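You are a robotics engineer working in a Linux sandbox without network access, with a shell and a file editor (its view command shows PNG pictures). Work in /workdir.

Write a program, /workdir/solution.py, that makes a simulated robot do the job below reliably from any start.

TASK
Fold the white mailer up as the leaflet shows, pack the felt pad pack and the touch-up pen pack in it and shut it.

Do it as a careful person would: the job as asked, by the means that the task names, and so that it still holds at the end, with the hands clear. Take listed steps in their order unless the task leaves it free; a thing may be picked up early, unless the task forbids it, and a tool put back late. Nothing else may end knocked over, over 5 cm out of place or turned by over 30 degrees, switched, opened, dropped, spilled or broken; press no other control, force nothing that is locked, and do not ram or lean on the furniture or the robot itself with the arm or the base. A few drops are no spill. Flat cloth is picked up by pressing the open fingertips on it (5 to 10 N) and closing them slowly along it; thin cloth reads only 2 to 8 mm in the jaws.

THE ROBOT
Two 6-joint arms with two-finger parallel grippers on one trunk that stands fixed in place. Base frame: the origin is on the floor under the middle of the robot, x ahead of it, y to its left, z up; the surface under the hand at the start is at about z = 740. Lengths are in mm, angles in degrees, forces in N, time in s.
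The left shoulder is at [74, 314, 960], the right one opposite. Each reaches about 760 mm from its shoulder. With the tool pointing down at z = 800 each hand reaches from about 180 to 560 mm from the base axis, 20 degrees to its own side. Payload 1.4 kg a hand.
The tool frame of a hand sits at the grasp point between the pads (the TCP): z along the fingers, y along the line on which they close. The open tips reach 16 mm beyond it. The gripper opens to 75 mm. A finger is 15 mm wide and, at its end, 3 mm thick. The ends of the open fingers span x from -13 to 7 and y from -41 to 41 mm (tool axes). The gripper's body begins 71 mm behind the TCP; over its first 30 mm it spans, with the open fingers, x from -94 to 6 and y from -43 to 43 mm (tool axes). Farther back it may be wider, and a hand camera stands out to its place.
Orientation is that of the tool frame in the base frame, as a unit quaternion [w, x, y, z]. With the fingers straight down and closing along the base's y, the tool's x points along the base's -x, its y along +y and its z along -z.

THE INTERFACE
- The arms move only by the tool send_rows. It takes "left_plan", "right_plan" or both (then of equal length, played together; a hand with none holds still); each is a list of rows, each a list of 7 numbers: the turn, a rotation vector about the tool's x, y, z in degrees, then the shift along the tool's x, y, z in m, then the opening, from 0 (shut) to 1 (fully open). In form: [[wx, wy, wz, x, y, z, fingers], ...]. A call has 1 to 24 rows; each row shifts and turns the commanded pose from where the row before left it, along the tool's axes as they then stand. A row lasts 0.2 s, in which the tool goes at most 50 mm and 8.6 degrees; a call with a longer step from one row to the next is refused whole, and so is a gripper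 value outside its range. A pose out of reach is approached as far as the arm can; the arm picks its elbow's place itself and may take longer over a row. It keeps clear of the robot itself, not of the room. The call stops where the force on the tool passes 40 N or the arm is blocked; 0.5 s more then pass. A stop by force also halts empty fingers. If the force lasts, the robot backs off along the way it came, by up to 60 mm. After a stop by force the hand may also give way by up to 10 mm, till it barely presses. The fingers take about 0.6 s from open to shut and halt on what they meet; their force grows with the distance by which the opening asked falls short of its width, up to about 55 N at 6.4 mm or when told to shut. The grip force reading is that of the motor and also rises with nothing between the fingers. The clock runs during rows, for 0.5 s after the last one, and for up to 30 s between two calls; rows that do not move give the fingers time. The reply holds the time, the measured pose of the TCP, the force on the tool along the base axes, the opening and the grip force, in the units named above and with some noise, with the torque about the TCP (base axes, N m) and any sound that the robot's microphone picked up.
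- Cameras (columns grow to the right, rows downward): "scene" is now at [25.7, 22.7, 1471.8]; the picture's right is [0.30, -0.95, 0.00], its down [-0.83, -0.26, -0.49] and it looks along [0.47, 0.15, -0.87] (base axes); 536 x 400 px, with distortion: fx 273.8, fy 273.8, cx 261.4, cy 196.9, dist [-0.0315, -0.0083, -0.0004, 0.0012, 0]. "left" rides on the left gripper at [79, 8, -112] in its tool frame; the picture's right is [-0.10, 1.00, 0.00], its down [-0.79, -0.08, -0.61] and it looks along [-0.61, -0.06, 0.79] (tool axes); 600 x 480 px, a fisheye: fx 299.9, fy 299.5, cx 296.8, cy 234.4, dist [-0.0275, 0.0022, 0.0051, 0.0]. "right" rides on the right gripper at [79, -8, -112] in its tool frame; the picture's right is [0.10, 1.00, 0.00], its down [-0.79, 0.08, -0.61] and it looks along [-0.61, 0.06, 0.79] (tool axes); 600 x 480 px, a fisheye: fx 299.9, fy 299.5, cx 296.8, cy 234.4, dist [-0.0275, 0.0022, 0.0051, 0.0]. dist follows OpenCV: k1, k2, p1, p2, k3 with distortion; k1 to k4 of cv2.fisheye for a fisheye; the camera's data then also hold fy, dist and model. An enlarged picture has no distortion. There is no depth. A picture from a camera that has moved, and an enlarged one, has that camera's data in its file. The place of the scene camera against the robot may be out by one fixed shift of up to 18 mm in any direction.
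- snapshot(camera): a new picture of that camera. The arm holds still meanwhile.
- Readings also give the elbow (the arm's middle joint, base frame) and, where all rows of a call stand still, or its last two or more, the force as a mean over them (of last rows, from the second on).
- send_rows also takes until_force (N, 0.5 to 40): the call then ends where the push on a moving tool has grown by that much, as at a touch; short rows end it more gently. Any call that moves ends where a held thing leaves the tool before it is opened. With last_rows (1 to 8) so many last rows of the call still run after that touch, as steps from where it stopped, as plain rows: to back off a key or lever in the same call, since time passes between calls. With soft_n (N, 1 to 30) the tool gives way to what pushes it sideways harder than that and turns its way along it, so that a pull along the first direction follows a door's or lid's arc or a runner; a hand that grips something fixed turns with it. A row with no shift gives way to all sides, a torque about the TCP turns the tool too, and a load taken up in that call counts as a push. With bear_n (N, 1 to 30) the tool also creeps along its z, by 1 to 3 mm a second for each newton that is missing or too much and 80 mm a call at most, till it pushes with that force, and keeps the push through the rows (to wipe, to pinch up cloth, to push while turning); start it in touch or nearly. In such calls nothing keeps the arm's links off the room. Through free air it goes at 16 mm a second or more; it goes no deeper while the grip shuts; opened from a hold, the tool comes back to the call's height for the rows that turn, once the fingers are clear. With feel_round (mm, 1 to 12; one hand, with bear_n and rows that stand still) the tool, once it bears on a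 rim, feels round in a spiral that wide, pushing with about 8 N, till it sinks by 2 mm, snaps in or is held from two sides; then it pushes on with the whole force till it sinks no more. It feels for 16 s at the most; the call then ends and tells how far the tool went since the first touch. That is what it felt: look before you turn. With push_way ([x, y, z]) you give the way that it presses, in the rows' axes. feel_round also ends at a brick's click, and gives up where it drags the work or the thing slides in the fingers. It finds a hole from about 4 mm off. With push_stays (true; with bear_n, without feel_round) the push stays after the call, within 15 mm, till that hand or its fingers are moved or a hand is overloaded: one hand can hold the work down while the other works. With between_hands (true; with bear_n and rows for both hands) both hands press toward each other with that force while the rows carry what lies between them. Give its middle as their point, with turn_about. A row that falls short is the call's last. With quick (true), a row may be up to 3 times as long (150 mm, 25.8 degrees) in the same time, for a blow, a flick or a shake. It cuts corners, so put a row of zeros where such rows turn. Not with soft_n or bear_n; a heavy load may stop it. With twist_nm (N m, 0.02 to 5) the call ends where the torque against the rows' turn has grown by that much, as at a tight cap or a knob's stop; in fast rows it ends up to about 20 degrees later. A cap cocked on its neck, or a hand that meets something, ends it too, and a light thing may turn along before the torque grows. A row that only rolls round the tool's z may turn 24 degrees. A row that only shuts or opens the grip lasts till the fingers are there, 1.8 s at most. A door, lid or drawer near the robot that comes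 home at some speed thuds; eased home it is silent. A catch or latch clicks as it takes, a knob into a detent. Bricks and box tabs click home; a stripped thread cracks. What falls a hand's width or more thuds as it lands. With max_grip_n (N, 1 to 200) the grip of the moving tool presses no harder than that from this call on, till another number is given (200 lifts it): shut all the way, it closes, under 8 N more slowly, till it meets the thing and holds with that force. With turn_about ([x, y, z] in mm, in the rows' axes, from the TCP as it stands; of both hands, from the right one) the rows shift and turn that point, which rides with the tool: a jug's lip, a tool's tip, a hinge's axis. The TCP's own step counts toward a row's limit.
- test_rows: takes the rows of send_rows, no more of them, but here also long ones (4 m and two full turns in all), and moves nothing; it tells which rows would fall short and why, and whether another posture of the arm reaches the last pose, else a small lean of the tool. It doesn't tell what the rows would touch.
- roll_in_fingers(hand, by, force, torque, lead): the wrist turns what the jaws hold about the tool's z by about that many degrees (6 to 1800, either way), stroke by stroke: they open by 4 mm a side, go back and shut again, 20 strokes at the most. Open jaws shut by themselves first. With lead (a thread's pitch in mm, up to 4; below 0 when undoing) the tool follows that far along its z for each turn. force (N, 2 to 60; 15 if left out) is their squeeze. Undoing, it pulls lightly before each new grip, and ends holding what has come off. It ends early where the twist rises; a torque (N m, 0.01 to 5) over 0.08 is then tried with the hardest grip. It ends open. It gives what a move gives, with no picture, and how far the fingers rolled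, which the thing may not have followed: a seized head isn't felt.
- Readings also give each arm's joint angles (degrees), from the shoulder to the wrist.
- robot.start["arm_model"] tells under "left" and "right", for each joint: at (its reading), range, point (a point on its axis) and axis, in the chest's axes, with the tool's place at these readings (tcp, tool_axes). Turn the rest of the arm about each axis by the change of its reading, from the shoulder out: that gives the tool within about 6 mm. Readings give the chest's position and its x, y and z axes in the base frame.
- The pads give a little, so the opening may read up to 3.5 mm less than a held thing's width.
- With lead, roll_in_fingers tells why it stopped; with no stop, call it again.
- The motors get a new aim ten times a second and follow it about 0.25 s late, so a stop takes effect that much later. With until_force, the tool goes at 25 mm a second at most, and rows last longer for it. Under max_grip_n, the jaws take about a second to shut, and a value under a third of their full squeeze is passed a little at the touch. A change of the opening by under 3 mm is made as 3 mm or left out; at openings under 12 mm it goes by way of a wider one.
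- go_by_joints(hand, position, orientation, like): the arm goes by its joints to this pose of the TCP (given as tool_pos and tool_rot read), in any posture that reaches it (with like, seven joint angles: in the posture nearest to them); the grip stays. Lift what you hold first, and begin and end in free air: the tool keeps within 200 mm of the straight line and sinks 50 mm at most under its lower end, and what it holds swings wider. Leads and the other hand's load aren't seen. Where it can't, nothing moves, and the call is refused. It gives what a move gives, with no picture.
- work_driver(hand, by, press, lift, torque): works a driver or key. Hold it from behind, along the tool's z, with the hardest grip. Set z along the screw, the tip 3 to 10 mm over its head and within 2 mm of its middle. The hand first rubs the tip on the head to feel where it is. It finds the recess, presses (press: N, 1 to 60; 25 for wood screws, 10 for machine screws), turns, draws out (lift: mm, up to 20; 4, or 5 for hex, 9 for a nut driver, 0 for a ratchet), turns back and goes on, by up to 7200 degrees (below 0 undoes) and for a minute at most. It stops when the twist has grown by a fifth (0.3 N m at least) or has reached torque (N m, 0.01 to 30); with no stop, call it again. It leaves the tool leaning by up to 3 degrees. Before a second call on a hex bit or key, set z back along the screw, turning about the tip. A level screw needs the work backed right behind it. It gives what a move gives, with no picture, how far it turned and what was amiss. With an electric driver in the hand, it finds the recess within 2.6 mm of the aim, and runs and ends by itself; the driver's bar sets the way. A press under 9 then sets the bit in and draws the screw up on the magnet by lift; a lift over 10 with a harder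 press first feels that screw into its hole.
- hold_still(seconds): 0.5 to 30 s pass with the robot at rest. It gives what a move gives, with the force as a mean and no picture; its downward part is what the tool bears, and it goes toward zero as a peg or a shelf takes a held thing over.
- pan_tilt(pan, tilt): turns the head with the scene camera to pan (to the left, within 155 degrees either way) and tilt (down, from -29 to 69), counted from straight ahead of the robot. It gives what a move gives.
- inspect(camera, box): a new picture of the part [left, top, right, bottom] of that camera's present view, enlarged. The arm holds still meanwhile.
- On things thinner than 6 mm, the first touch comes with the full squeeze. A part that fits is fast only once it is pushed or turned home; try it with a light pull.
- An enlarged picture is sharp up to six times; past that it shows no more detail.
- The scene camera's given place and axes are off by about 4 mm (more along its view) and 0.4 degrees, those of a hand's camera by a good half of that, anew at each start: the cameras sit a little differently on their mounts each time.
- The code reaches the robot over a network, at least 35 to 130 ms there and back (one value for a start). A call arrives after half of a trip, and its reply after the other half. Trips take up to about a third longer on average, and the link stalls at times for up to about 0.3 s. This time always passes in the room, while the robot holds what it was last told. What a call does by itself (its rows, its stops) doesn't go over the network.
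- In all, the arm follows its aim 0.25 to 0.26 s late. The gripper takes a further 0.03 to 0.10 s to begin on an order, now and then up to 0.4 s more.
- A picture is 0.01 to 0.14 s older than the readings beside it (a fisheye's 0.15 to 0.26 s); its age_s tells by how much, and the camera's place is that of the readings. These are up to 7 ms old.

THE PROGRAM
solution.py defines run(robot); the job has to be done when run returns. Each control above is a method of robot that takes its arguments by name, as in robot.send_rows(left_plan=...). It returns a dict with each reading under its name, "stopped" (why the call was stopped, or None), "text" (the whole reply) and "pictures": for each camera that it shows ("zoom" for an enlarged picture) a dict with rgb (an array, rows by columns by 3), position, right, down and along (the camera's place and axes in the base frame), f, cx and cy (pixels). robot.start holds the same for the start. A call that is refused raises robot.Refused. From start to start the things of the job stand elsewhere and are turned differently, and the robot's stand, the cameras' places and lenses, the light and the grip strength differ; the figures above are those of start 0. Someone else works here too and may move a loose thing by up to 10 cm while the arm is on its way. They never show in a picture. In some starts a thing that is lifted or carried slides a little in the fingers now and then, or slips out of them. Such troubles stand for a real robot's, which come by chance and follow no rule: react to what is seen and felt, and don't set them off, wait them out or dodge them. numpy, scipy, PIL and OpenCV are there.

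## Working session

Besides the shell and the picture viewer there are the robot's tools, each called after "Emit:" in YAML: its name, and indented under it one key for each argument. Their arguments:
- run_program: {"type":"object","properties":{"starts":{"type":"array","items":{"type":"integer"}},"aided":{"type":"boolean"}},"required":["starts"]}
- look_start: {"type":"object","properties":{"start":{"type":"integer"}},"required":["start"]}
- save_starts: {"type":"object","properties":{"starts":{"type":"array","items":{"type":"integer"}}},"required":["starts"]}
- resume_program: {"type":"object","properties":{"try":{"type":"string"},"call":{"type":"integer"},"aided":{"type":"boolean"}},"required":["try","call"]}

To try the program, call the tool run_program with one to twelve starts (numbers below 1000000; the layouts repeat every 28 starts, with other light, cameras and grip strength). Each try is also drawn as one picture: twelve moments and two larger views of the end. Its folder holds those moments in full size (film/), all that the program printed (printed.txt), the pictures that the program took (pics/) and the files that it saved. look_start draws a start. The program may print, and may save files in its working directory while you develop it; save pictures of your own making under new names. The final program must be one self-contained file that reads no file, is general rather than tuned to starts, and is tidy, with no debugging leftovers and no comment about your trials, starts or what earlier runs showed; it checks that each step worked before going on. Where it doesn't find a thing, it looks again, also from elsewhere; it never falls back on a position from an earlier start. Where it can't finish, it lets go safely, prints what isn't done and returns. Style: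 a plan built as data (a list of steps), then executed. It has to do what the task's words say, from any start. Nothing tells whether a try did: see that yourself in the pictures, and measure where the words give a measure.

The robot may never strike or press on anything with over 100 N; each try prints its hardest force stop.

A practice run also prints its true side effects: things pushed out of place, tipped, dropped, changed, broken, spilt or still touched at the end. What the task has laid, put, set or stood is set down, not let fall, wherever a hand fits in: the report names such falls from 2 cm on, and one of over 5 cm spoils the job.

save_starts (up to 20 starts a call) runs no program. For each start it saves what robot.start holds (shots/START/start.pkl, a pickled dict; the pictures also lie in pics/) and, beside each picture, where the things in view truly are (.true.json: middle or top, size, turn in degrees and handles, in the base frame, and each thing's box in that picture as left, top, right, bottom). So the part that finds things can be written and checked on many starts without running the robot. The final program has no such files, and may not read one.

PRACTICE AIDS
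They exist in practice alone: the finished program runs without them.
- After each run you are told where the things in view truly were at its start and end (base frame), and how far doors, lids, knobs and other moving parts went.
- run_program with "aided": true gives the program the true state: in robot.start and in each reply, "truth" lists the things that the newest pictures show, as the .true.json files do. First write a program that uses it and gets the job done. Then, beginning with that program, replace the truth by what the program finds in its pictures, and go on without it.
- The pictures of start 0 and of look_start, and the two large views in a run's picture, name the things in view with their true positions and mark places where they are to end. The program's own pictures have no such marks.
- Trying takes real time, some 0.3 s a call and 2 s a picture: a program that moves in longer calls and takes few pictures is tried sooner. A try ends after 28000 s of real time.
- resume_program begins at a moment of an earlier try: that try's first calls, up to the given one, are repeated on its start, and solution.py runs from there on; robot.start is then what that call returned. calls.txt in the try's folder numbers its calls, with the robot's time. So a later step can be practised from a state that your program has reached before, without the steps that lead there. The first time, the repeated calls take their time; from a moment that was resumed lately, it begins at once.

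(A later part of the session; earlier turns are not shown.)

View /tmp/z0.png

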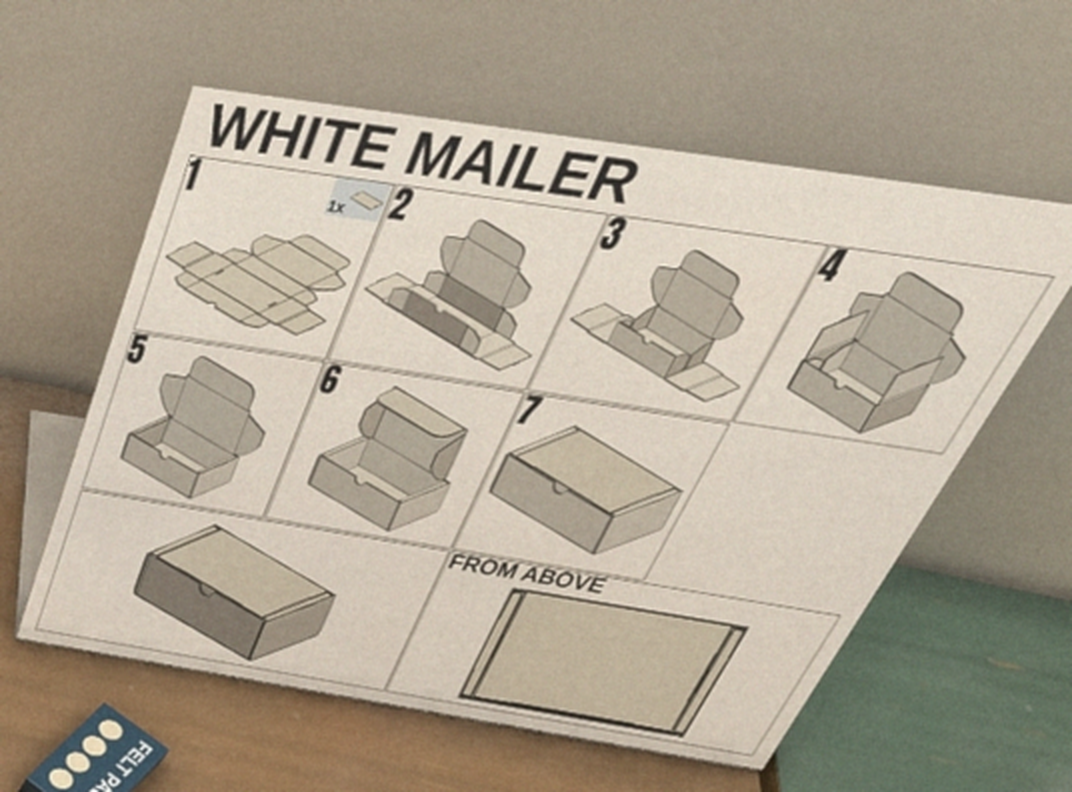

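View /tmp/m.png

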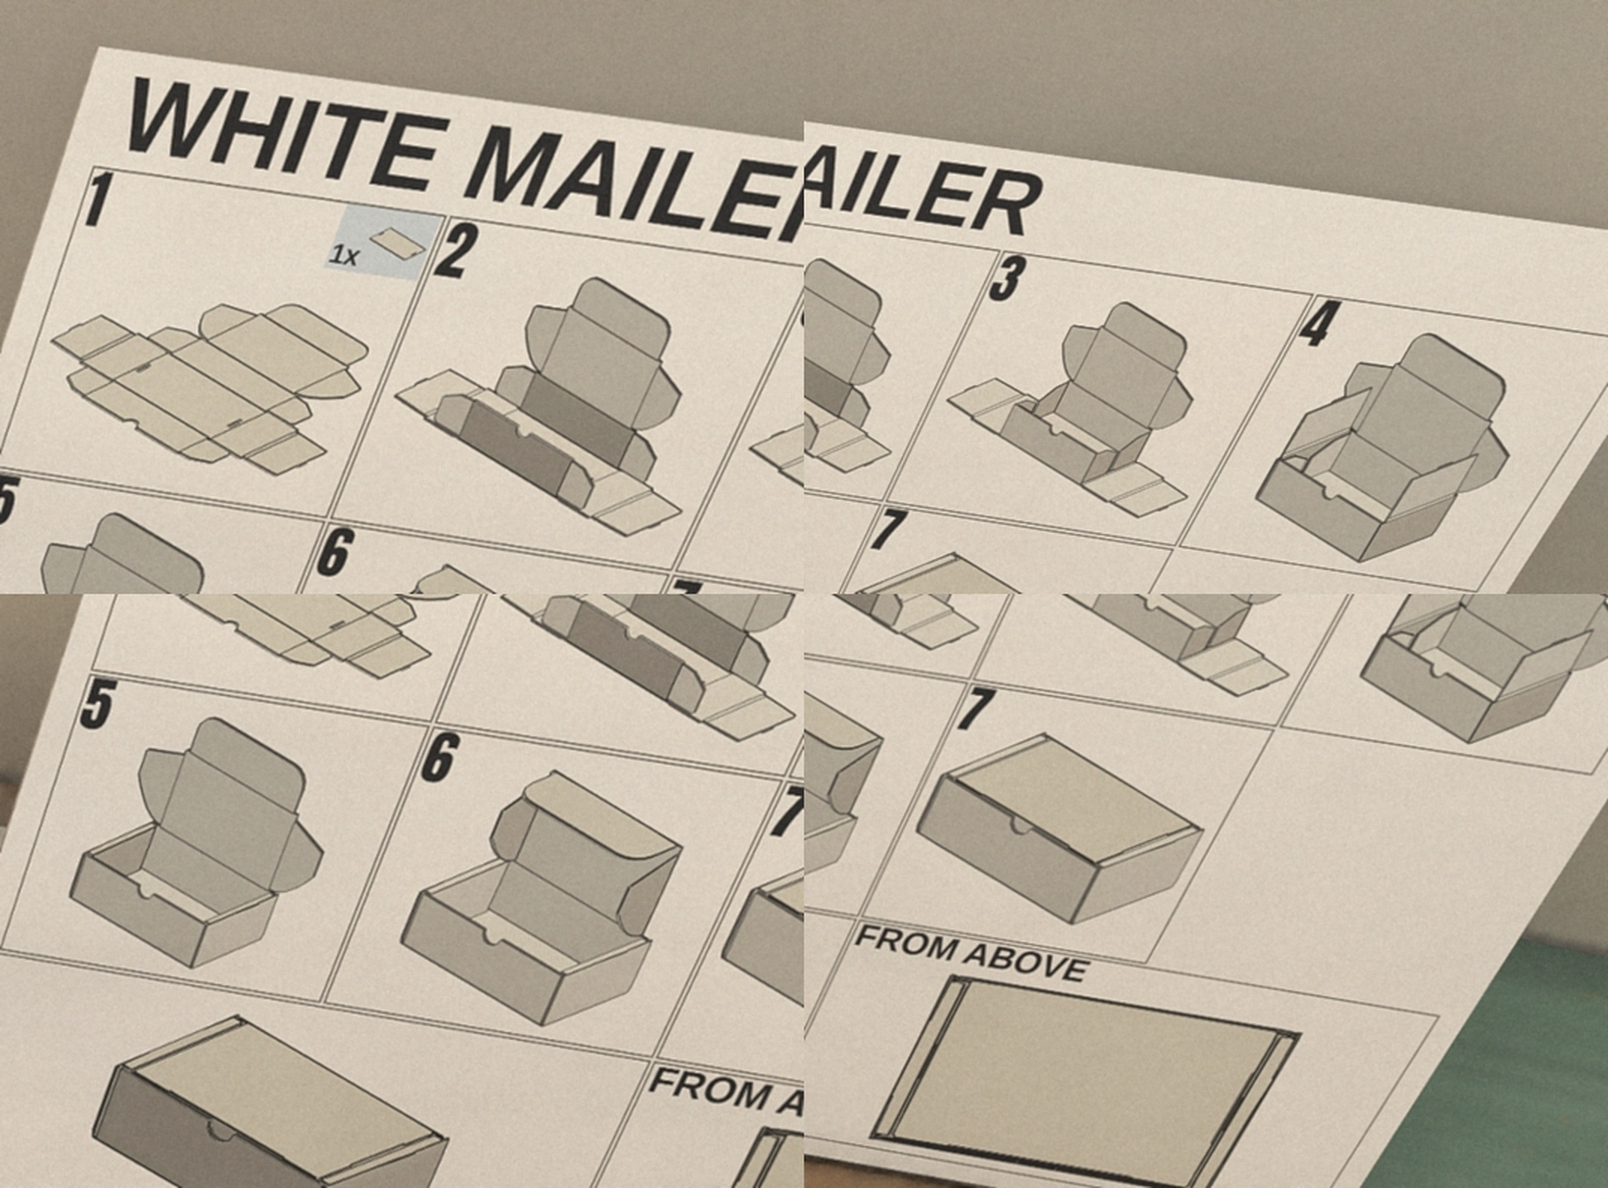

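View /tmp/z5.png

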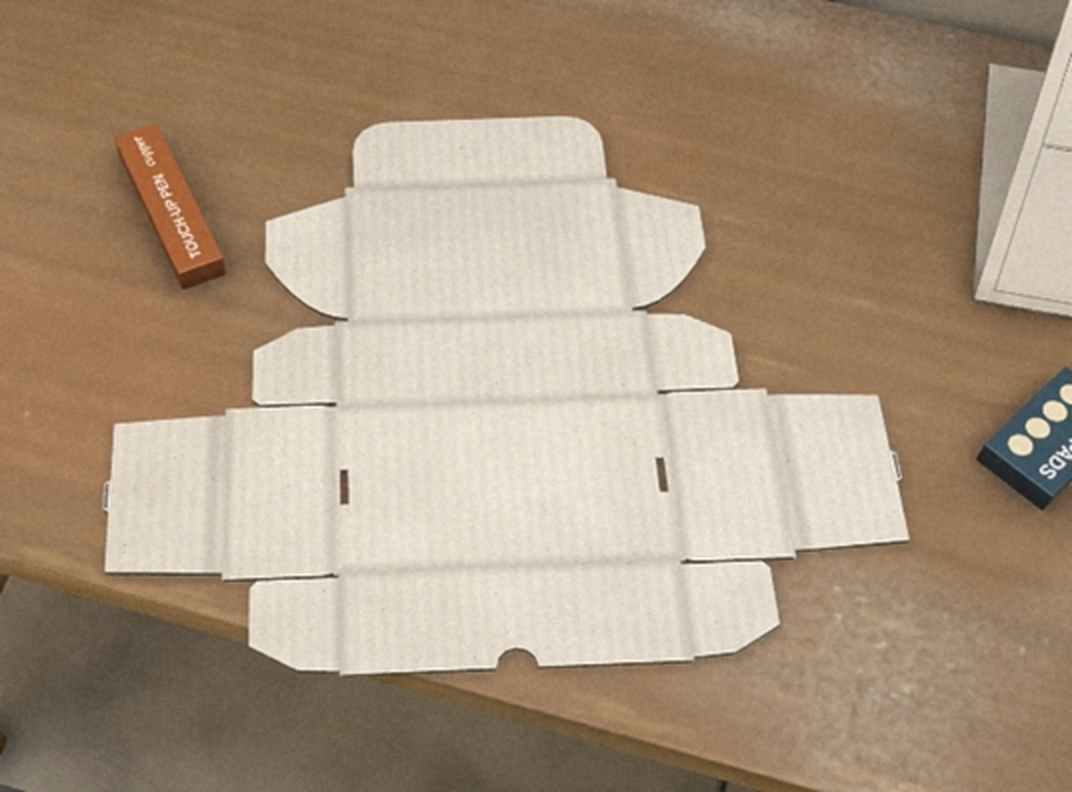

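View /workdir/runs/002_start0/film.png

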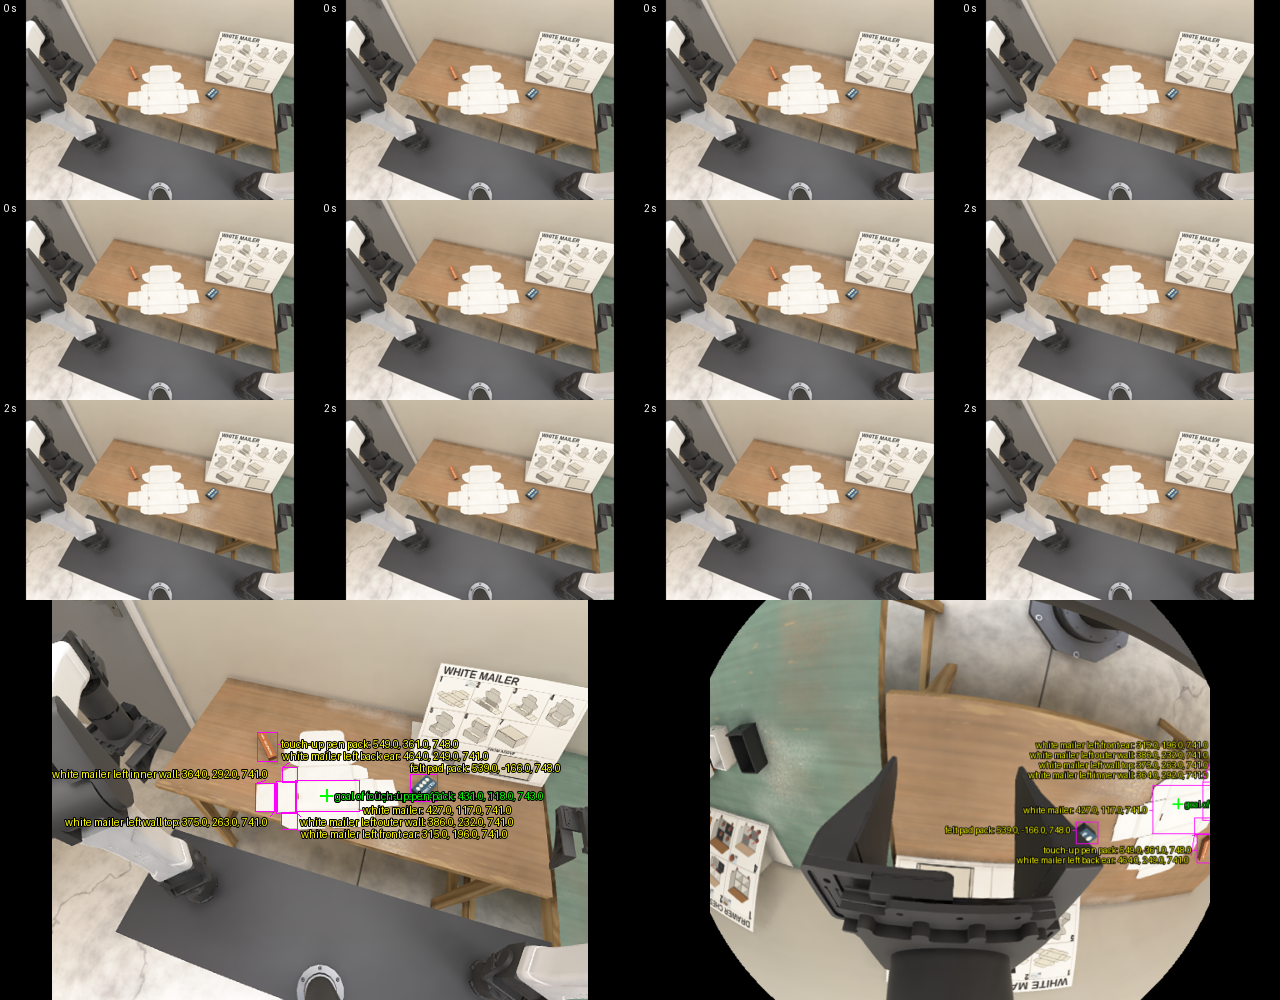

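```bash
cd /workdir; python3 -c "
from PIL import Image
import json,pickle
W=Image.new('RGB',(536*4,400*4))
for i in range(14):
    im=Image.open(f'shots/{i}/pics/000_scene.png'); W.paste(im,((i%4)*536,(i//4)*400))
    t=json.load(open(f'shots/{i}/pics/000_scene.true.json'))['things']
    s=pickle.load(open(f'shots/{i}/start.pkl','rb'))
    print(i,s['left_tool_pos'],s['right_tool_pos'],s['head pan, tilt'],s['chest position'])
    for x in t:
        if 'size' in x: print('   ',x['name'],x.get('centre',x.get('top')),x['size'],x['yaw'])
        else: print('      ',x['name'],x['centre'],x['pivot'],x['now'],x.get('handles'))
W.save('/tmp/m.png')
"
```

```text
0 [218.9, 501.3, 1001.8] [293.6, -415.7, 951.4] [17.5, 60.8] [0.0, 0.0, 959.9]
    white mailer [427.0, 117.0, 741.0] [186.0, 103.0, 3.0] -70.0
    felt pad pack [539.0, -166.0, 748.0] [75.0, 45.0, 17.0] 150.0
    white mailer inside [431.0, 118.0, 743.0] [142.0, 76.0] -70.0
    touch-up pen pack [549.0, 361.0, 748.0] [115.0, 28.0, 17.0] 42.0
       white mailer left inner wall [364.0, 292.0, 741.0] [374.0, 266.0, 741.0] -0.0 [[357.0, 312.0, 741.0]]
       white mailer left wall top [375.0, 263.0, 741.0] [376.0, 259.0, 741.0] -0.0 None
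       white mailer left outer wall [386.0, 232.0, 741.0] [396.0, 205.0, 741.0] -0.0 None
       white mailer left front ear [315.0, 196.0, 741.0] [320.0, 174.0, 741.0] -0.0 [[313.0, 214.0, 741.0]]
       white mailer left back ear [464.0, 249.0, 741.0] [473.0, 229.0, 741.0] 0.0 [[454.0, 264.0, 741.0]]
1 [304.6, 551.8, 953.6] [316.4, -109.4, 952.6] [1.6, 56.5] [0.1, -0.0, 959.8]
    white mailer [542.0, 71.0, 741.0] [186.0, 103.0, 3.0] 142.0
    felt pad pack [510.0, -299.0, 748.0] [75.0, 45.0, 17.0] 133.0
    white mailer inside [540.0, 67.0, 743.0] [142.0, 76.0] 142.0
    touch-up pen pack [498.0, 348.0, 748.0] [115.0, 28.0, 17.0] 124.0
       white mailer tuck flap [396.0, -113.0, 741.0] [412.0, -93.0, 741.0] -0.0 [[385.0, -127.0, 741.0]]
       white mailer right lid wing [362.0, 10.0, 741.0] [380.0, -2.0, 741.0] 0.0 [[340.0, 14.0, 741.0]]
       white mailer lid [443.0, -54.0, 741.0] [474.0, -15.0, 741.0] -0.0 None
       white mailer left lid wing [523.0, -119.0, 741.0] [508.0, -104.0, 741.0] 0.0 [[533.0, -139.0, 741.0]]
       white mailer right back ear [405.0, 79.0, 741.0] [421.0, 63.0, 741.0] 0.0 [[394.0, 92.0, 741.0]]
       white mailer back wall [492.0, 7.0, 741.0] [510.0, 30.0, 741.0] -0.0 None
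       white mailer left back ear [581.0, -61.0, 741.0] [562.0, -49.0, 741.0] 0.0 [[597.0, -69.0, 741.0]]
       white mailer right outer wall [446.0, 147.0, 741.0] [469.0, 129.0, 741.0] -0.0 None
       white mailer right wall top [421.0, 167.0, 741.0] [424.0, 165.0, 741.0] -0.0 None
       white mailer right inner wall [396.0, 186.0, 741.0] [418.0, 169.0, 741.0] -0.0 [[380.0, 199.0, 741.0]]
       white mailer left outer wall [638.0, -6.0, 741.0] [615.0, 13.0, 741.0] -0.0 None
       white mailer left wall top [663.0, -26.0, 741.0] [661.0, -24.0, 741.0] -0.0 None
2 [224.1, 497.4, 1018.5] [319.8, -95.9, 976.3] [9.0, 60.6] [0.0, 0.0, 960.0]
    white mailer [473.0, 109.0, 741.0] [186.0, 103.0, 3.0] 153.0
    felt pad pack [327.0, -202.0, 748.0] [75.0, 45.0, 17.0] 114.0
    white mailer inside [471.0, 105.0, 743.0] [142.0, 76.0] 153.0
    touch-up pen pack [601.0, 351.0, 748.0] [115.0, 28.0, 17.0] -141.0
       white mailer tuck flap [364.0, -100.0, 741.0] [376.0, -77.0, 741.0] -0.0 [[356.0, -115.0, 741.0]]
       white mailer lid [399.0, -33.0, 741.0] [422.0, 11.0, 741.0] -0.0 None
       white mailer right lid wing [307.0, 14.0, 741.0] [327.0, 6.0, 741.0] 0.0 [[285.0, 14.0, 741.0]]
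       white mailer left lid wing [490.0, -81.0, 741.0] [473.0, -69.0, 741.0] 0.0 [[503.0, -99.0, 741.0]]
       white mailer back wall [435.0, 37.0, 741.0] [449.0, 63.0, 741.0] -0.0 None
       white mailer right back ear [336.0, 90.0, 741.0] [355.0, 78.0, 741.0] 0.0 [[323.0, 101.0, 741.0]]
       white mailer left back ear [536.0, -13.0, 741.0] [515.0, -5.0, 741.0] 0.0 [[553.0, -18.0, 741.0]]
       white mailer right outer wall [364.0, 165.0, 741.0] [390.0, 152.0, 741.0] -0.0 None
       white mailer right wall top [335.0, 180.0, 741.0] [338.0, 178.0, 741.0] -0.0 None
       white mailer right inner wall [307.0, 194.0, 741.0] [332.0, 181.0, 741.0] -0.0 [[289.0, 204.0, 741.0]]
       white mailer left outer wall [581.0, 52.0, 741.0] [555.0, 66.0, 741.0] -0.0 None
       white mailer left wall top [610.0, 37.0, 741.0] [607.0, 39.0, 741.0] -0.0 None
3 [313.2, 116.2, 952.9] [342.0, -197.9, 952.7] [-12.1, 60.9] [0.0, -0.2, 959.8]
    white mailer [491.0, -15.0, 741.0] [186.0, 103.0, 3.0] -90.0
    felt pad pack [324.0, -464.0, 748.0] [75.0, 45.0, 17.0] 105.0
    white mailer inside [495.0, -15.0, 743.0] [142.0, 76.0] -90.0
    touch-up pen pack [476.0, 286.0, 748.0] [115.0, 28.0, 17.0] -143.0
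       white mailer left front ear [413.0, 98.0, 741.0] [410.0, 75.0, 741.0] -0.0 [[416.0, 115.0, 741.0]]
       white mailer right front ear [411.0, -127.0, 741.0] [409.0, -104.0, 741.0] -0.0 [[415.0, -144.0, 741.0]]
       white mailer right inner wall [490.0, -201.0, 741.0] [490.0, -173.0, 741.0] -0.0 [[490.0, -222.0, 741.0]]
       white mailer right wall top [490.0, -170.0, 741.0] [490.0, -166.0, 741.0] -0.0 None
       white mailer front wall [411.0, -15.0, 741.0] [439.0, -15.0, 741.0] 0.0 None
       white mailer right outer wall [490.0, -138.0, 741.0] [490.0, -108.0, 741.0] -0.0 None
       white mailer left outer wall [492.0, 107.0, 741.0] [491.0, 78.0, 741.0] -0.0 None
       white mailer left wall top [492.0, 140.0, 741.0] [492.0, 136.0, 741.0] -0.0 None
       white mailer left inner wall [492.0, 171.0, 741.0] [492.0, 143.0, 741.0] -0.0 [[492.0, 192.0, 741.0]]
       white mailer right back ear [569.0, -128.0, 741.0] [572.0, -106.0, 741.0] 0.0 [[565.0, -145.0, 741.0]]
       white mailer left back ear [571.0, 97.0, 741.0] [573.0, 74.0, 741.0] 0.0 [[567.0, 114.0, 741.0]]
       white mailer back wall [572.0, -16.0, 741.0] [542.0, -15.0, 741.0] -0.0 None
4 [354.6, 174.9, 952.8] [301.4, -142.2, 999.7] [-5.4, 65.3] [-0.0, 0.0, 959.9]
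    white mailer [335.0, 17.0, 741.0] [186.0, 103.0, 3.0] 24.0
    felt pad pack [380.0, -391.0, 748.0] [75.0, 45.0, 17.0] 9.0
    white mailer inside [334.0, 21.0, 743.0] [142.0, 76.0] 24.0
    touch-up pen pack [485.0, 346.0, 748.0] [115.0, 28.0, 17.0] 169.0
       white mailer right lid wing [365.0, 205.0, 741.0] [347.0, 195.0, 741.0] 0.0 [[379.0, 222.0, 741.0]]
       white mailer right back ear [406.0, 135.0, 741.0] [385.0, 128.0, 741.0] 0.0 [[423.0, 138.0, 741.0]]
       white mailer lid [271.0, 163.0, 741.0] [291.0, 117.0, 741.0] -0.0 None
       white mailer back wall [303.0, 91.0, 741.0] [314.0, 64.0, 741.0] -0.0 None
       white mailer tuck flap [241.0, 232.0, 741.0] [251.0, 209.0, 741.0] -0.0 [[234.0, 248.0, 741.0]]
       white mailer right outer wall [447.0, 66.0, 741.0] [421.0, 55.0, 741.0] -0.0 None
       white mailer right wall top [477.0, 79.0, 741.0] [474.0, 78.0, 741.0] -0.0 None
       white mailer left front ear [264.0, -100.0, 741.0] [286.0, -93.0, 741.0] -0.0 [[247.0, -104.0, 741.0]]
       white mailer right inner wall [506.0, 92.0, 741.0] [480.0, 81.0, 741.0] -0.0 [[525.0, 101.0, 741.0]]
       white mailer front wall [367.0, -56.0, 741.0] [356.0, -30.0, 741.0] 0.0 None
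       white mailer left lid wing [177.0, 122.0, 741.0] [197.0, 129.0, 741.0] 0.0 [[154.0, 123.0, 741.0]]
       white mailer left outer wall [223.0, -32.0, 741.0] [250.0, -20.0, 741.0] -0.0 None
5 [259.0, 465.1, 986.0] [261.5, -457.0, 1005.8] [-9.6, 50.1] [0.1, 0.1, 960.0]
    white mailer [447.0, 50.0, 741.0] [186.0, 103.0, 3.0] 22.0
    felt pad pack [486.0, -395.0, 748.0] [75.0, 45.0, 17.0] 175.0
    white mailer inside [445.0, 53.0, 743.0] [142.0, 76.0] 22.0
    touch-up pen pack [675.0, 276.0, 748.0] [115.0, 28.0, 17.0] 46.0
       white mailer tuck flap [359.0, 267.0, 741.0] [369.0, 244.0, 741.0] -0.0 [[353.0, 284.0, 741.0]]
       white mailer lid [387.0, 198.0, 741.0] [406.0, 151.0, 741.0] -0.0 None
       white mailer left lid wing [292.0, 159.0, 741.0] [312.0, 165.0, 741.0] 0.0 [[269.0, 161.0, 741.0]]
       white mailer right lid wing [483.0, 236.0, 741.0] [464.0, 227.0, 741.0] 0.0 [[497.0, 253.0, 741.0]]
    mailer leaflet [674.0, -411.0, 873.0] [420.0, 193.0, 265.0] -91.0
6 [263.1, 454.7, 1006.2] [309.6, -124.5, 952.8] [4.5, 59.4] [-0.1, -0.2, 960.0]
    white mailer [450.0, -18.0, 741.0] [186.0, 103.0, 3.0] -83.0
    felt pad pack [523.0, -311.0, 748.0] [75.0, 45.0, 17.0] -80.0
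    white mailer inside [454.0, -18.0, 743.0] [142.0, 76.0] -83.0
    touch-up pen pack [541.0, 303.0, 748.0] [115.0, 28.0, 17.0] -81.0
       white mailer right front ear [385.0, -139.0, 741.0] [380.0, -117.0, 741.0] -0.0 [[390.0, -156.0, 741.0]]
       white mailer front wall [370.0, -28.0, 741.0] [399.0, -24.0, 741.0] 0.0 None
       white mailer right outer wall [464.0, -140.0, 741.0] [461.0, -111.0, 741.0] -0.0 None
       white mailer right wall top [468.0, -172.0, 741.0] [468.0, -169.0, 741.0] -0.0 None
       white mailer right inner wall [472.0, -203.0, 741.0] [468.0, -175.0, 741.0] -0.0 [[474.0, -224.0, 741.0]]
       white mailer left front ear [359.0, 84.0, 741.0] [359.0, 61.0, 741.0] -0.0 [[360.0, 101.0, 741.0]]
       white mailer right back ear [542.0, -121.0, 741.0] [541.0, -98.0, 741.0] 0.0 [[540.0, -138.0, 741.0]]
       white mailer back wall [530.0, -9.0, 741.0] [501.0, -12.0, 741.0] -0.0 None
       white mailer left outer wall [436.0, 103.0, 741.0] [439.0, 74.0, 741.0] -0.0 None
       white mailer left wall top [432.0, 135.0, 741.0] [433.0, 132.0, 741.0] -0.0 None
       white mailer left back ear [516.0, 102.0, 741.0] [520.0, 80.0, 741.0] 0.0 [[510.0, 119.0, 741.0]]
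       white mailer right lid wing [621.0, -102.0, 741.0] [616.0, -82.0, 741.0] 0.0 [[633.0, -121.0, 741.0]]
7 [292.3, 563.7, 953.7] [326.1, -76.2, 953.1] [-2.3, 49.5] [0.1, -0.1, 960.0]
    white mailer [498.0, 96.0, 741.0] [186.0, 103.0, 3.0] 123.0
    felt pad pack [422.0, -271.0, 748.0] [75.0, 45.0, 17.0] -177.0
    white mailer inside [494.0, 94.0, 743.0] [142.0, 76.0] 123.0
    touch-up pen pack [623.0, 360.0, 748.0] [115.0, 28.0, 17.0] -136.0
       white mailer tuck flap [300.0, -31.0, 741.0] [322.0, -17.0, 741.0] -0.0 [[285.0, -40.0, 741.0]]
       white mailer left lid wing [419.0, -77.0, 741.0] [409.0, -58.0, 741.0] 0.0 [[421.0, -99.0, 741.0]]
       white mailer lid [363.0, 10.0, 741.0] [405.0, 37.0, 741.0] -0.0 None
       white mailer back wall [430.0, 52.0, 741.0] [454.0, 68.0, 741.0] -0.0 None
       white mailer left back ear [492.0, -41.0, 741.0] [478.0, -24.0, 741.0] 0.0 [[504.0, -54.0, 741.0]]
       white mailer right lid wing [307.0, 97.0, 741.0] [320.0, 80.0, 741.0] 0.0 [[288.0, 108.0, 741.0]]
       white mailer right back ear [370.0, 148.0, 741.0] [381.0, 128.0, 741.0] 0.0 [[364.0, 164.0, 741.0]]
       white mailer left outer wall [564.0, -7.0, 741.0] [548.0, 18.0, 741.0] -0.0 None
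       white mailer left wall top [581.0, -34.0, 741.0] [579.0, -31.0, 741.0] -0.0 None
       white mailer left inner wall [598.0, -61.0, 741.0] [583.0, -37.0, 741.0] -0.0 [[609.0, -78.0, 741.0]]
       white mailer right outer wall [431.0, 199.0, 741.0] [447.0, 175.0, 741.0] -0.0 None
       white mailer right wall top [414.0, 226.0, 741.0] [416.0, 223.0, 741.0] -0.0 None
8 [326.1, 75.8, 951.6] [345.0, -191.6, 951.8] [-4.0, 64.0] [0.0, -0.2, 960.1]
    white mailer [368.0, -78.0, 741.0] [186.0, 103.0, 3.0] -70.0
    felt pad pack [332.0, -386.0, 748.0] [75.0, 45.0, 17.0] -94.0
    white mailer inside [371.0, -77.0, 743.0] [142.0, 76.0] -70.0
    touch-up pen pack [351.0, 264.0, 748.0] [115.0, 28.0, 17.0] 157.0
       white mailer left wall top [314.0, 67.0, 741.0] [315.0, 64.0, 741.0] -0.0 None
       white mailer right front ear [333.0, -211.0, 741.0] [323.0, -191.0, 741.0] -0.0 [[342.0, -226.0, 741.0]]
       white mailer left inner wall [303.0, 96.0, 741.0] [313.0, 70.0, 741.0] -0.0 [[296.0, 116.0, 741.0]]
       white mailer left outer wall [325.0, 37.0, 741.0] [335.0, 9.0, 741.0] -0.0 None
       white mailer right outer wall [410.0, -193.0, 741.0] [400.0, -166.0, 741.0] -0.0 None
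       white mailer left back ear [403.0, 55.0, 741.0] [413.0, 34.0, 741.0] 0.0 [[393.0, 69.0, 741.0]]
       white mailer right wall top [422.0, -223.0, 741.0] [420.0, -220.0, 741.0] -0.0 None
       white mailer front wall [292.0, -106.0, 741.0] [319.0, -96.0, 741.0] 0.0 None
       white mailer left front ear [254.0, 0.0, 741.0] [260.0, -22.0, 741.0] -0.0 [[252.0, 17.0, 741.0]]
       white mailer right inner wall [432.0, -253.0, 741.0] [423.0, -227.0, 741.0] -0.0 [[440.0, -273.0, 741.0]]
       white mailer right back ear [481.0, -156.0, 741.0] [475.0, -134.0, 741.0] 0.0 [[483.0, -173.0, 741.0]]
       white mailer left lid wing [482.0, 74.0, 741.0] [487.0, 53.0, 741.0] 0.0 [[484.0, 96.0, 741.0]]
9 [357.0, 169.8, 953.1] [269.2, -50.8, 1000.2] [15.9, 63.5] [0.0, 0.1, 960.0]
    white mailer [406.0, 30.0, 741.0] [186.0, 103.0, 3.0] 34.0
    felt pad pack [514.0, -190.0, 748.0] [75.0, 45.0, 17.0] -66.0
    white mailer inside [404.0, 33.0, 743.0] [142.0, 76.0] 34.0
    touch-up pen pack [343.0, 349.0, 748.0] [115.0, 28.0, 17.0] 40.0
       white mailer lid [317.0, 162.0, 741.0] [345.0, 121.0, 741.0] -0.0 None
       white mailer right lid wing [402.0, 220.0, 741.0] [385.0, 207.0, 741.0] 0.0 [[413.0, 240.0, 741.0]]
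       white mailer back wall [361.0, 97.0, 741.0] [377.0, 73.0, 741.0] -0.0 None
       white mailer tuck flap [275.0, 225.0, 741.0] [289.0, 203.0, 741.0] -0.0 [[265.0, 239.0, 741.0]]
       white mailer right back ear [455.0, 159.0, 741.0] [435.0, 148.0, 741.0] 0.0 [[471.0, 165.0, 741.0]]
       white mailer left lid wing [231.0, 105.0, 741.0] [250.0, 115.0, 741.0] 0.0 [[209.0, 102.0, 741.0]]
       white mailer left wall top [278.0, -57.0, 741.0] [280.0, -55.0, 741.0] -0.0 None
       white mailer left inner wall [251.0, -74.0, 741.0] [275.0, -58.0, 741.0] -0.0 [[234.0, -86.0, 741.0]]
       white mailer left outer wall [304.0, -38.0, 741.0] [329.0, -22.0, 741.0] -0.0 None
       white mailer left back ear [268.0, 33.0, 741.0] [286.0, 47.0, 741.0] 0.0 [[257.0, 20.0, 741.0]]
       white mailer right outer wall [507.0, 99.0, 741.0] [483.0, 82.0, 741.0] -0.0 None
       white mailer left front ear [357.0, -98.0, 741.0] [377.0, -87.0, 741.0] -0.0 [[341.0, -105.0, 741.0]]
10 [330.1, 217.6, 1001.6] [321.2, -93.4, 952.9] [2.3, 61.5] [-0.0, 0.0, 960.1]
    white mailer [428.0, 120.0, 741.0] [186.0, 103.0, 3.0] 158.0
    felt pad pack [365.0, -318.0, 748.0] [75.0, 45.0, 17.0] -48.0
    white mailer inside [426.0, 116.0, 743.0] [142.0, 76.0] 158.0
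    touch-up pen pack [378.0, 398.0, 748.0] [115.0, 28.0, 17.0] 151.0
       white mailer tuck flap [339.0, -97.0, 741.0] [348.0, -73.0, 741.0] -0.0 [[332.0, -113.0, 741.0]]
       white mailer lid [367.0, -27.0, 741.0] [386.0, 19.0, 741.0] -0.0 None
       white mailer right lid wing [272.0, 12.0, 741.0] [292.0, 5.0, 741.0] 0.0 [[250.0, 10.0, 741.0]]
       white mailer left lid wing [462.0, -67.0, 741.0] [444.0, -57.0, 741.0] 0.0 [[477.0, -84.0, 741.0]]
       white mailer right front ear [354.0, 236.0, 741.0] [376.0, 230.0, 741.0] -0.0 [[337.0, 239.0, 741.0]]
       white mailer back wall [397.0, 46.0, 741.0] [408.0, 73.0, 741.0] -0.0 None
       white mailer right outer wall [315.0, 167.0, 741.0] [342.0, 156.0, 741.0] -0.0 None
       white mailer right wall top [285.0, 179.0, 741.0] [288.0, 178.0, 741.0] -0.0 None
       white mailer right inner wall [256.0, 191.0, 741.0] [282.0, 180.0, 741.0] -0.0 [[236.0, 199.0, 741.0]]
       white mailer right back ear [294.0, 90.0, 741.0] [314.0, 79.0, 741.0] 0.0 [[280.0, 100.0, 741.0]]
       white mailer front wall [458.0, 194.0, 741.0] [448.0, 168.0, 741.0] 0.0 None
       white mailer left back ear [502.0, 4.0, 741.0] [480.0, 11.0, 741.0] 0.0 [[519.0, 1.0, 741.0]]
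11 [244.1, 481.1, 997.5] [325.5, -77.6, 953.0] [-1.8, 54.0] [-0.0, 0.2, 960.1]
    white mailer [454.0, 28.0, 741.0] [186.0, 103.0, 3.0] -64.0
    felt pad pack [450.0, -252.0, 748.0] [75.0, 45.0, 17.0] -102.0
    white mailer inside [457.0, 29.0, 743.0] [142.0, 76.0] -64.0
    touch-up pen pack [579.0, 401.0, 748.0] [115.0, 28.0, 17.0] 61.0
       white mailer front wall [381.0, -7.0, 741.0] [407.0, 5.0, 741.0] 0.0 None
       white mailer right front ear [431.0, -108.0, 741.0] [419.0, -88.0, 741.0] -0.0 [[442.0, -122.0, 741.0]]
       white mailer left front ear [334.0, 95.0, 741.0] [341.0, 74.0, 741.0] -0.0 [[330.0, 112.0, 741.0]]
       white mailer right outer wall [507.0, -83.0, 741.0] [494.0, -56.0, 741.0] -0.0 None
       white mailer right wall top [520.0, -112.0, 741.0] [519.0, -109.0, 741.0] -0.0 None
       white mailer right inner wall [534.0, -140.0, 741.0] [522.0, -115.0, 741.0] -0.0 [[543.0, -159.0, 741.0]]
       white mailer left outer wall [401.0, 138.0, 741.0] [413.0, 112.0, 741.0] -0.0 None
       white mailer back wall [526.0, 63.0, 741.0] [500.0, 50.0, 741.0] -0.0 None
       white mailer right back ear [573.0, -40.0, 741.0] [566.0, -18.0, 741.0] 0.0 [[577.0, -56.0, 741.0]]
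       white mailer left wall top [387.0, 167.0, 741.0] [388.0, 164.0, 741.0] -0.0 None
       white mailer left inner wall [373.0, 196.0, 741.0] [385.0, 170.0, 741.0] -0.0 [[364.0, 215.0, 741.0]]
       white mailer left back ear [476.0, 163.0, 741.0] [488.0, 144.0, 741.0] 0.0 [[466.0, 177.0, 741.0]]
12 [305.9, 135.3, 983.0] [259.9, -85.3, 1012.0] [2.8, 59.5] [-0.0, 0.1, 960.1]
    white mailer [414.0, 41.0, 741.0] [186.0, 103.0, 3.0] -110.0
    felt pad pack [382.0, -352.0, 748.0] [75.0, 45.0, 17.0] -107.0
    white mailer inside [417.0, 39.0, 743.0] [142.0, 76.0] -110.0
    touch-up pen pack [535.0, 360.0, 748.0] [115.0, 28.0, 17.0] 144.0
       white mailer front wall [338.0, 68.0, 741.0] [365.0, 58.0, 741.0] 0.0 None
       white mailer left front ear [378.0, 174.0, 741.0] [368.0, 153.0, 741.0] -0.0 [[387.0, 188.0, 741.0]]
       white mailer right front ear [301.0, -38.0, 741.0] [307.0, -16.0, 741.0] -0.0 [[299.0, -55.0, 741.0]]
       white mailer left outer wall [456.0, 156.0, 741.0] [446.0, 128.0, 741.0] -0.0 None
       white mailer right inner wall [350.0, -134.0, 741.0] [359.0, -108.0, 741.0] -0.0 [[343.0, -154.0, 741.0]]
       white mailer right wall top [361.0, -105.0, 741.0] [362.0, -101.0, 741.0] -0.0 None
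       white mailer right outer wall [372.0, -74.0, 741.0] [382.0, -47.0, 741.0] -0.0 None
       white mailer left wall top [467.0, 186.0, 741.0] [466.0, 183.0, 741.0] -0.0 None
       white mailer left inner wall [478.0, 216.0, 741.0] [468.0, 189.0, 741.0] -0.0 [[485.0, 235.0, 741.0]]
       white mailer back wall [489.0, 13.0, 741.0] [462.0, 23.0, 741.0] -0.0 None
       white mailer left back ear [527.0, 119.0, 741.0] [521.0, 97.0, 741.0] 0.0 [[529.0, 137.0, 741.0]]
       white mailer right back ear [449.0, -92.0, 741.0] [459.0, -71.0, 741.0] 0.0 [[440.0, -107.0, 741.0]]
13 [314.6, 239.7, 1027.3] [270.2, -43.5, 973.5] [2.3, 61.9] [-0.1, 0.2, 960.0]
    white mailer [454.0, 77.0, 741.0] [186.0, 103.0, 3.0] -79.0
    felt pad pack [354.0, -207.0, 748.0] [75.0, 45.0, 17.0] 121.0
    white mailer inside [458.0, 77.0, 743.0] [142.0, 76.0] -79.0
    touch-up pen pack [402.0, 353.0, 748.0] [115.0, 28.0, 17.0] -169.0
       white mailer right front ear [397.0, -49.0, 741.0] [391.0, -27.0, 741.0] -0.0 [[404.0, -65.0, 741.0]]
       white mailer front wall [375.0, 62.0, 741.0] [403.0, 67.0, 741.0] 0.0 None
       white mailer left front ear [355.0, 172.0, 741.0] [357.0, 150.0, 741.0] -0.0 [[355.0, 190.0, 741.0]]
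       white mailer left inner wall [419.0, 260.0, 741.0] [424.0, 232.0, 741.0] -0.0 [[415.0, 280.0, 741.0]]
       white mailer left wall top [424.0, 229.0, 741.0] [425.0, 225.0, 741.0] -0.0 None
       white mailer right outer wall [477.0, -44.0, 741.0] [471.0, -15.0, 741.0] -0.0 None
       white mailer left outer wall [431.0, 197.0, 741.0] [436.0, 168.0, 741.0] -0.0 None
       white mailer right wall top [483.0, -75.0, 741.0] [482.0, -72.0, 741.0] -0.0 None
       white mailer right inner wall [489.0, -106.0, 741.0] [484.0, -79.0, 741.0] -0.0 [[493.0, -127.0, 741.0]]
       white mailer left back ear [510.0, 202.0, 741.0] [517.0, 180.0, 741.0] 0.0 [[503.0, 218.0, 741.0]]
       white mailer right back ear [553.0, -19.0, 741.0] [551.0, 4.0, 741.0] 0.0 [[552.0, -36.0, 741.0]]
       white mailer back wall [533.0, 92.0, 741.0] [504.0, 86.0, 741.0] -0.0 None
```

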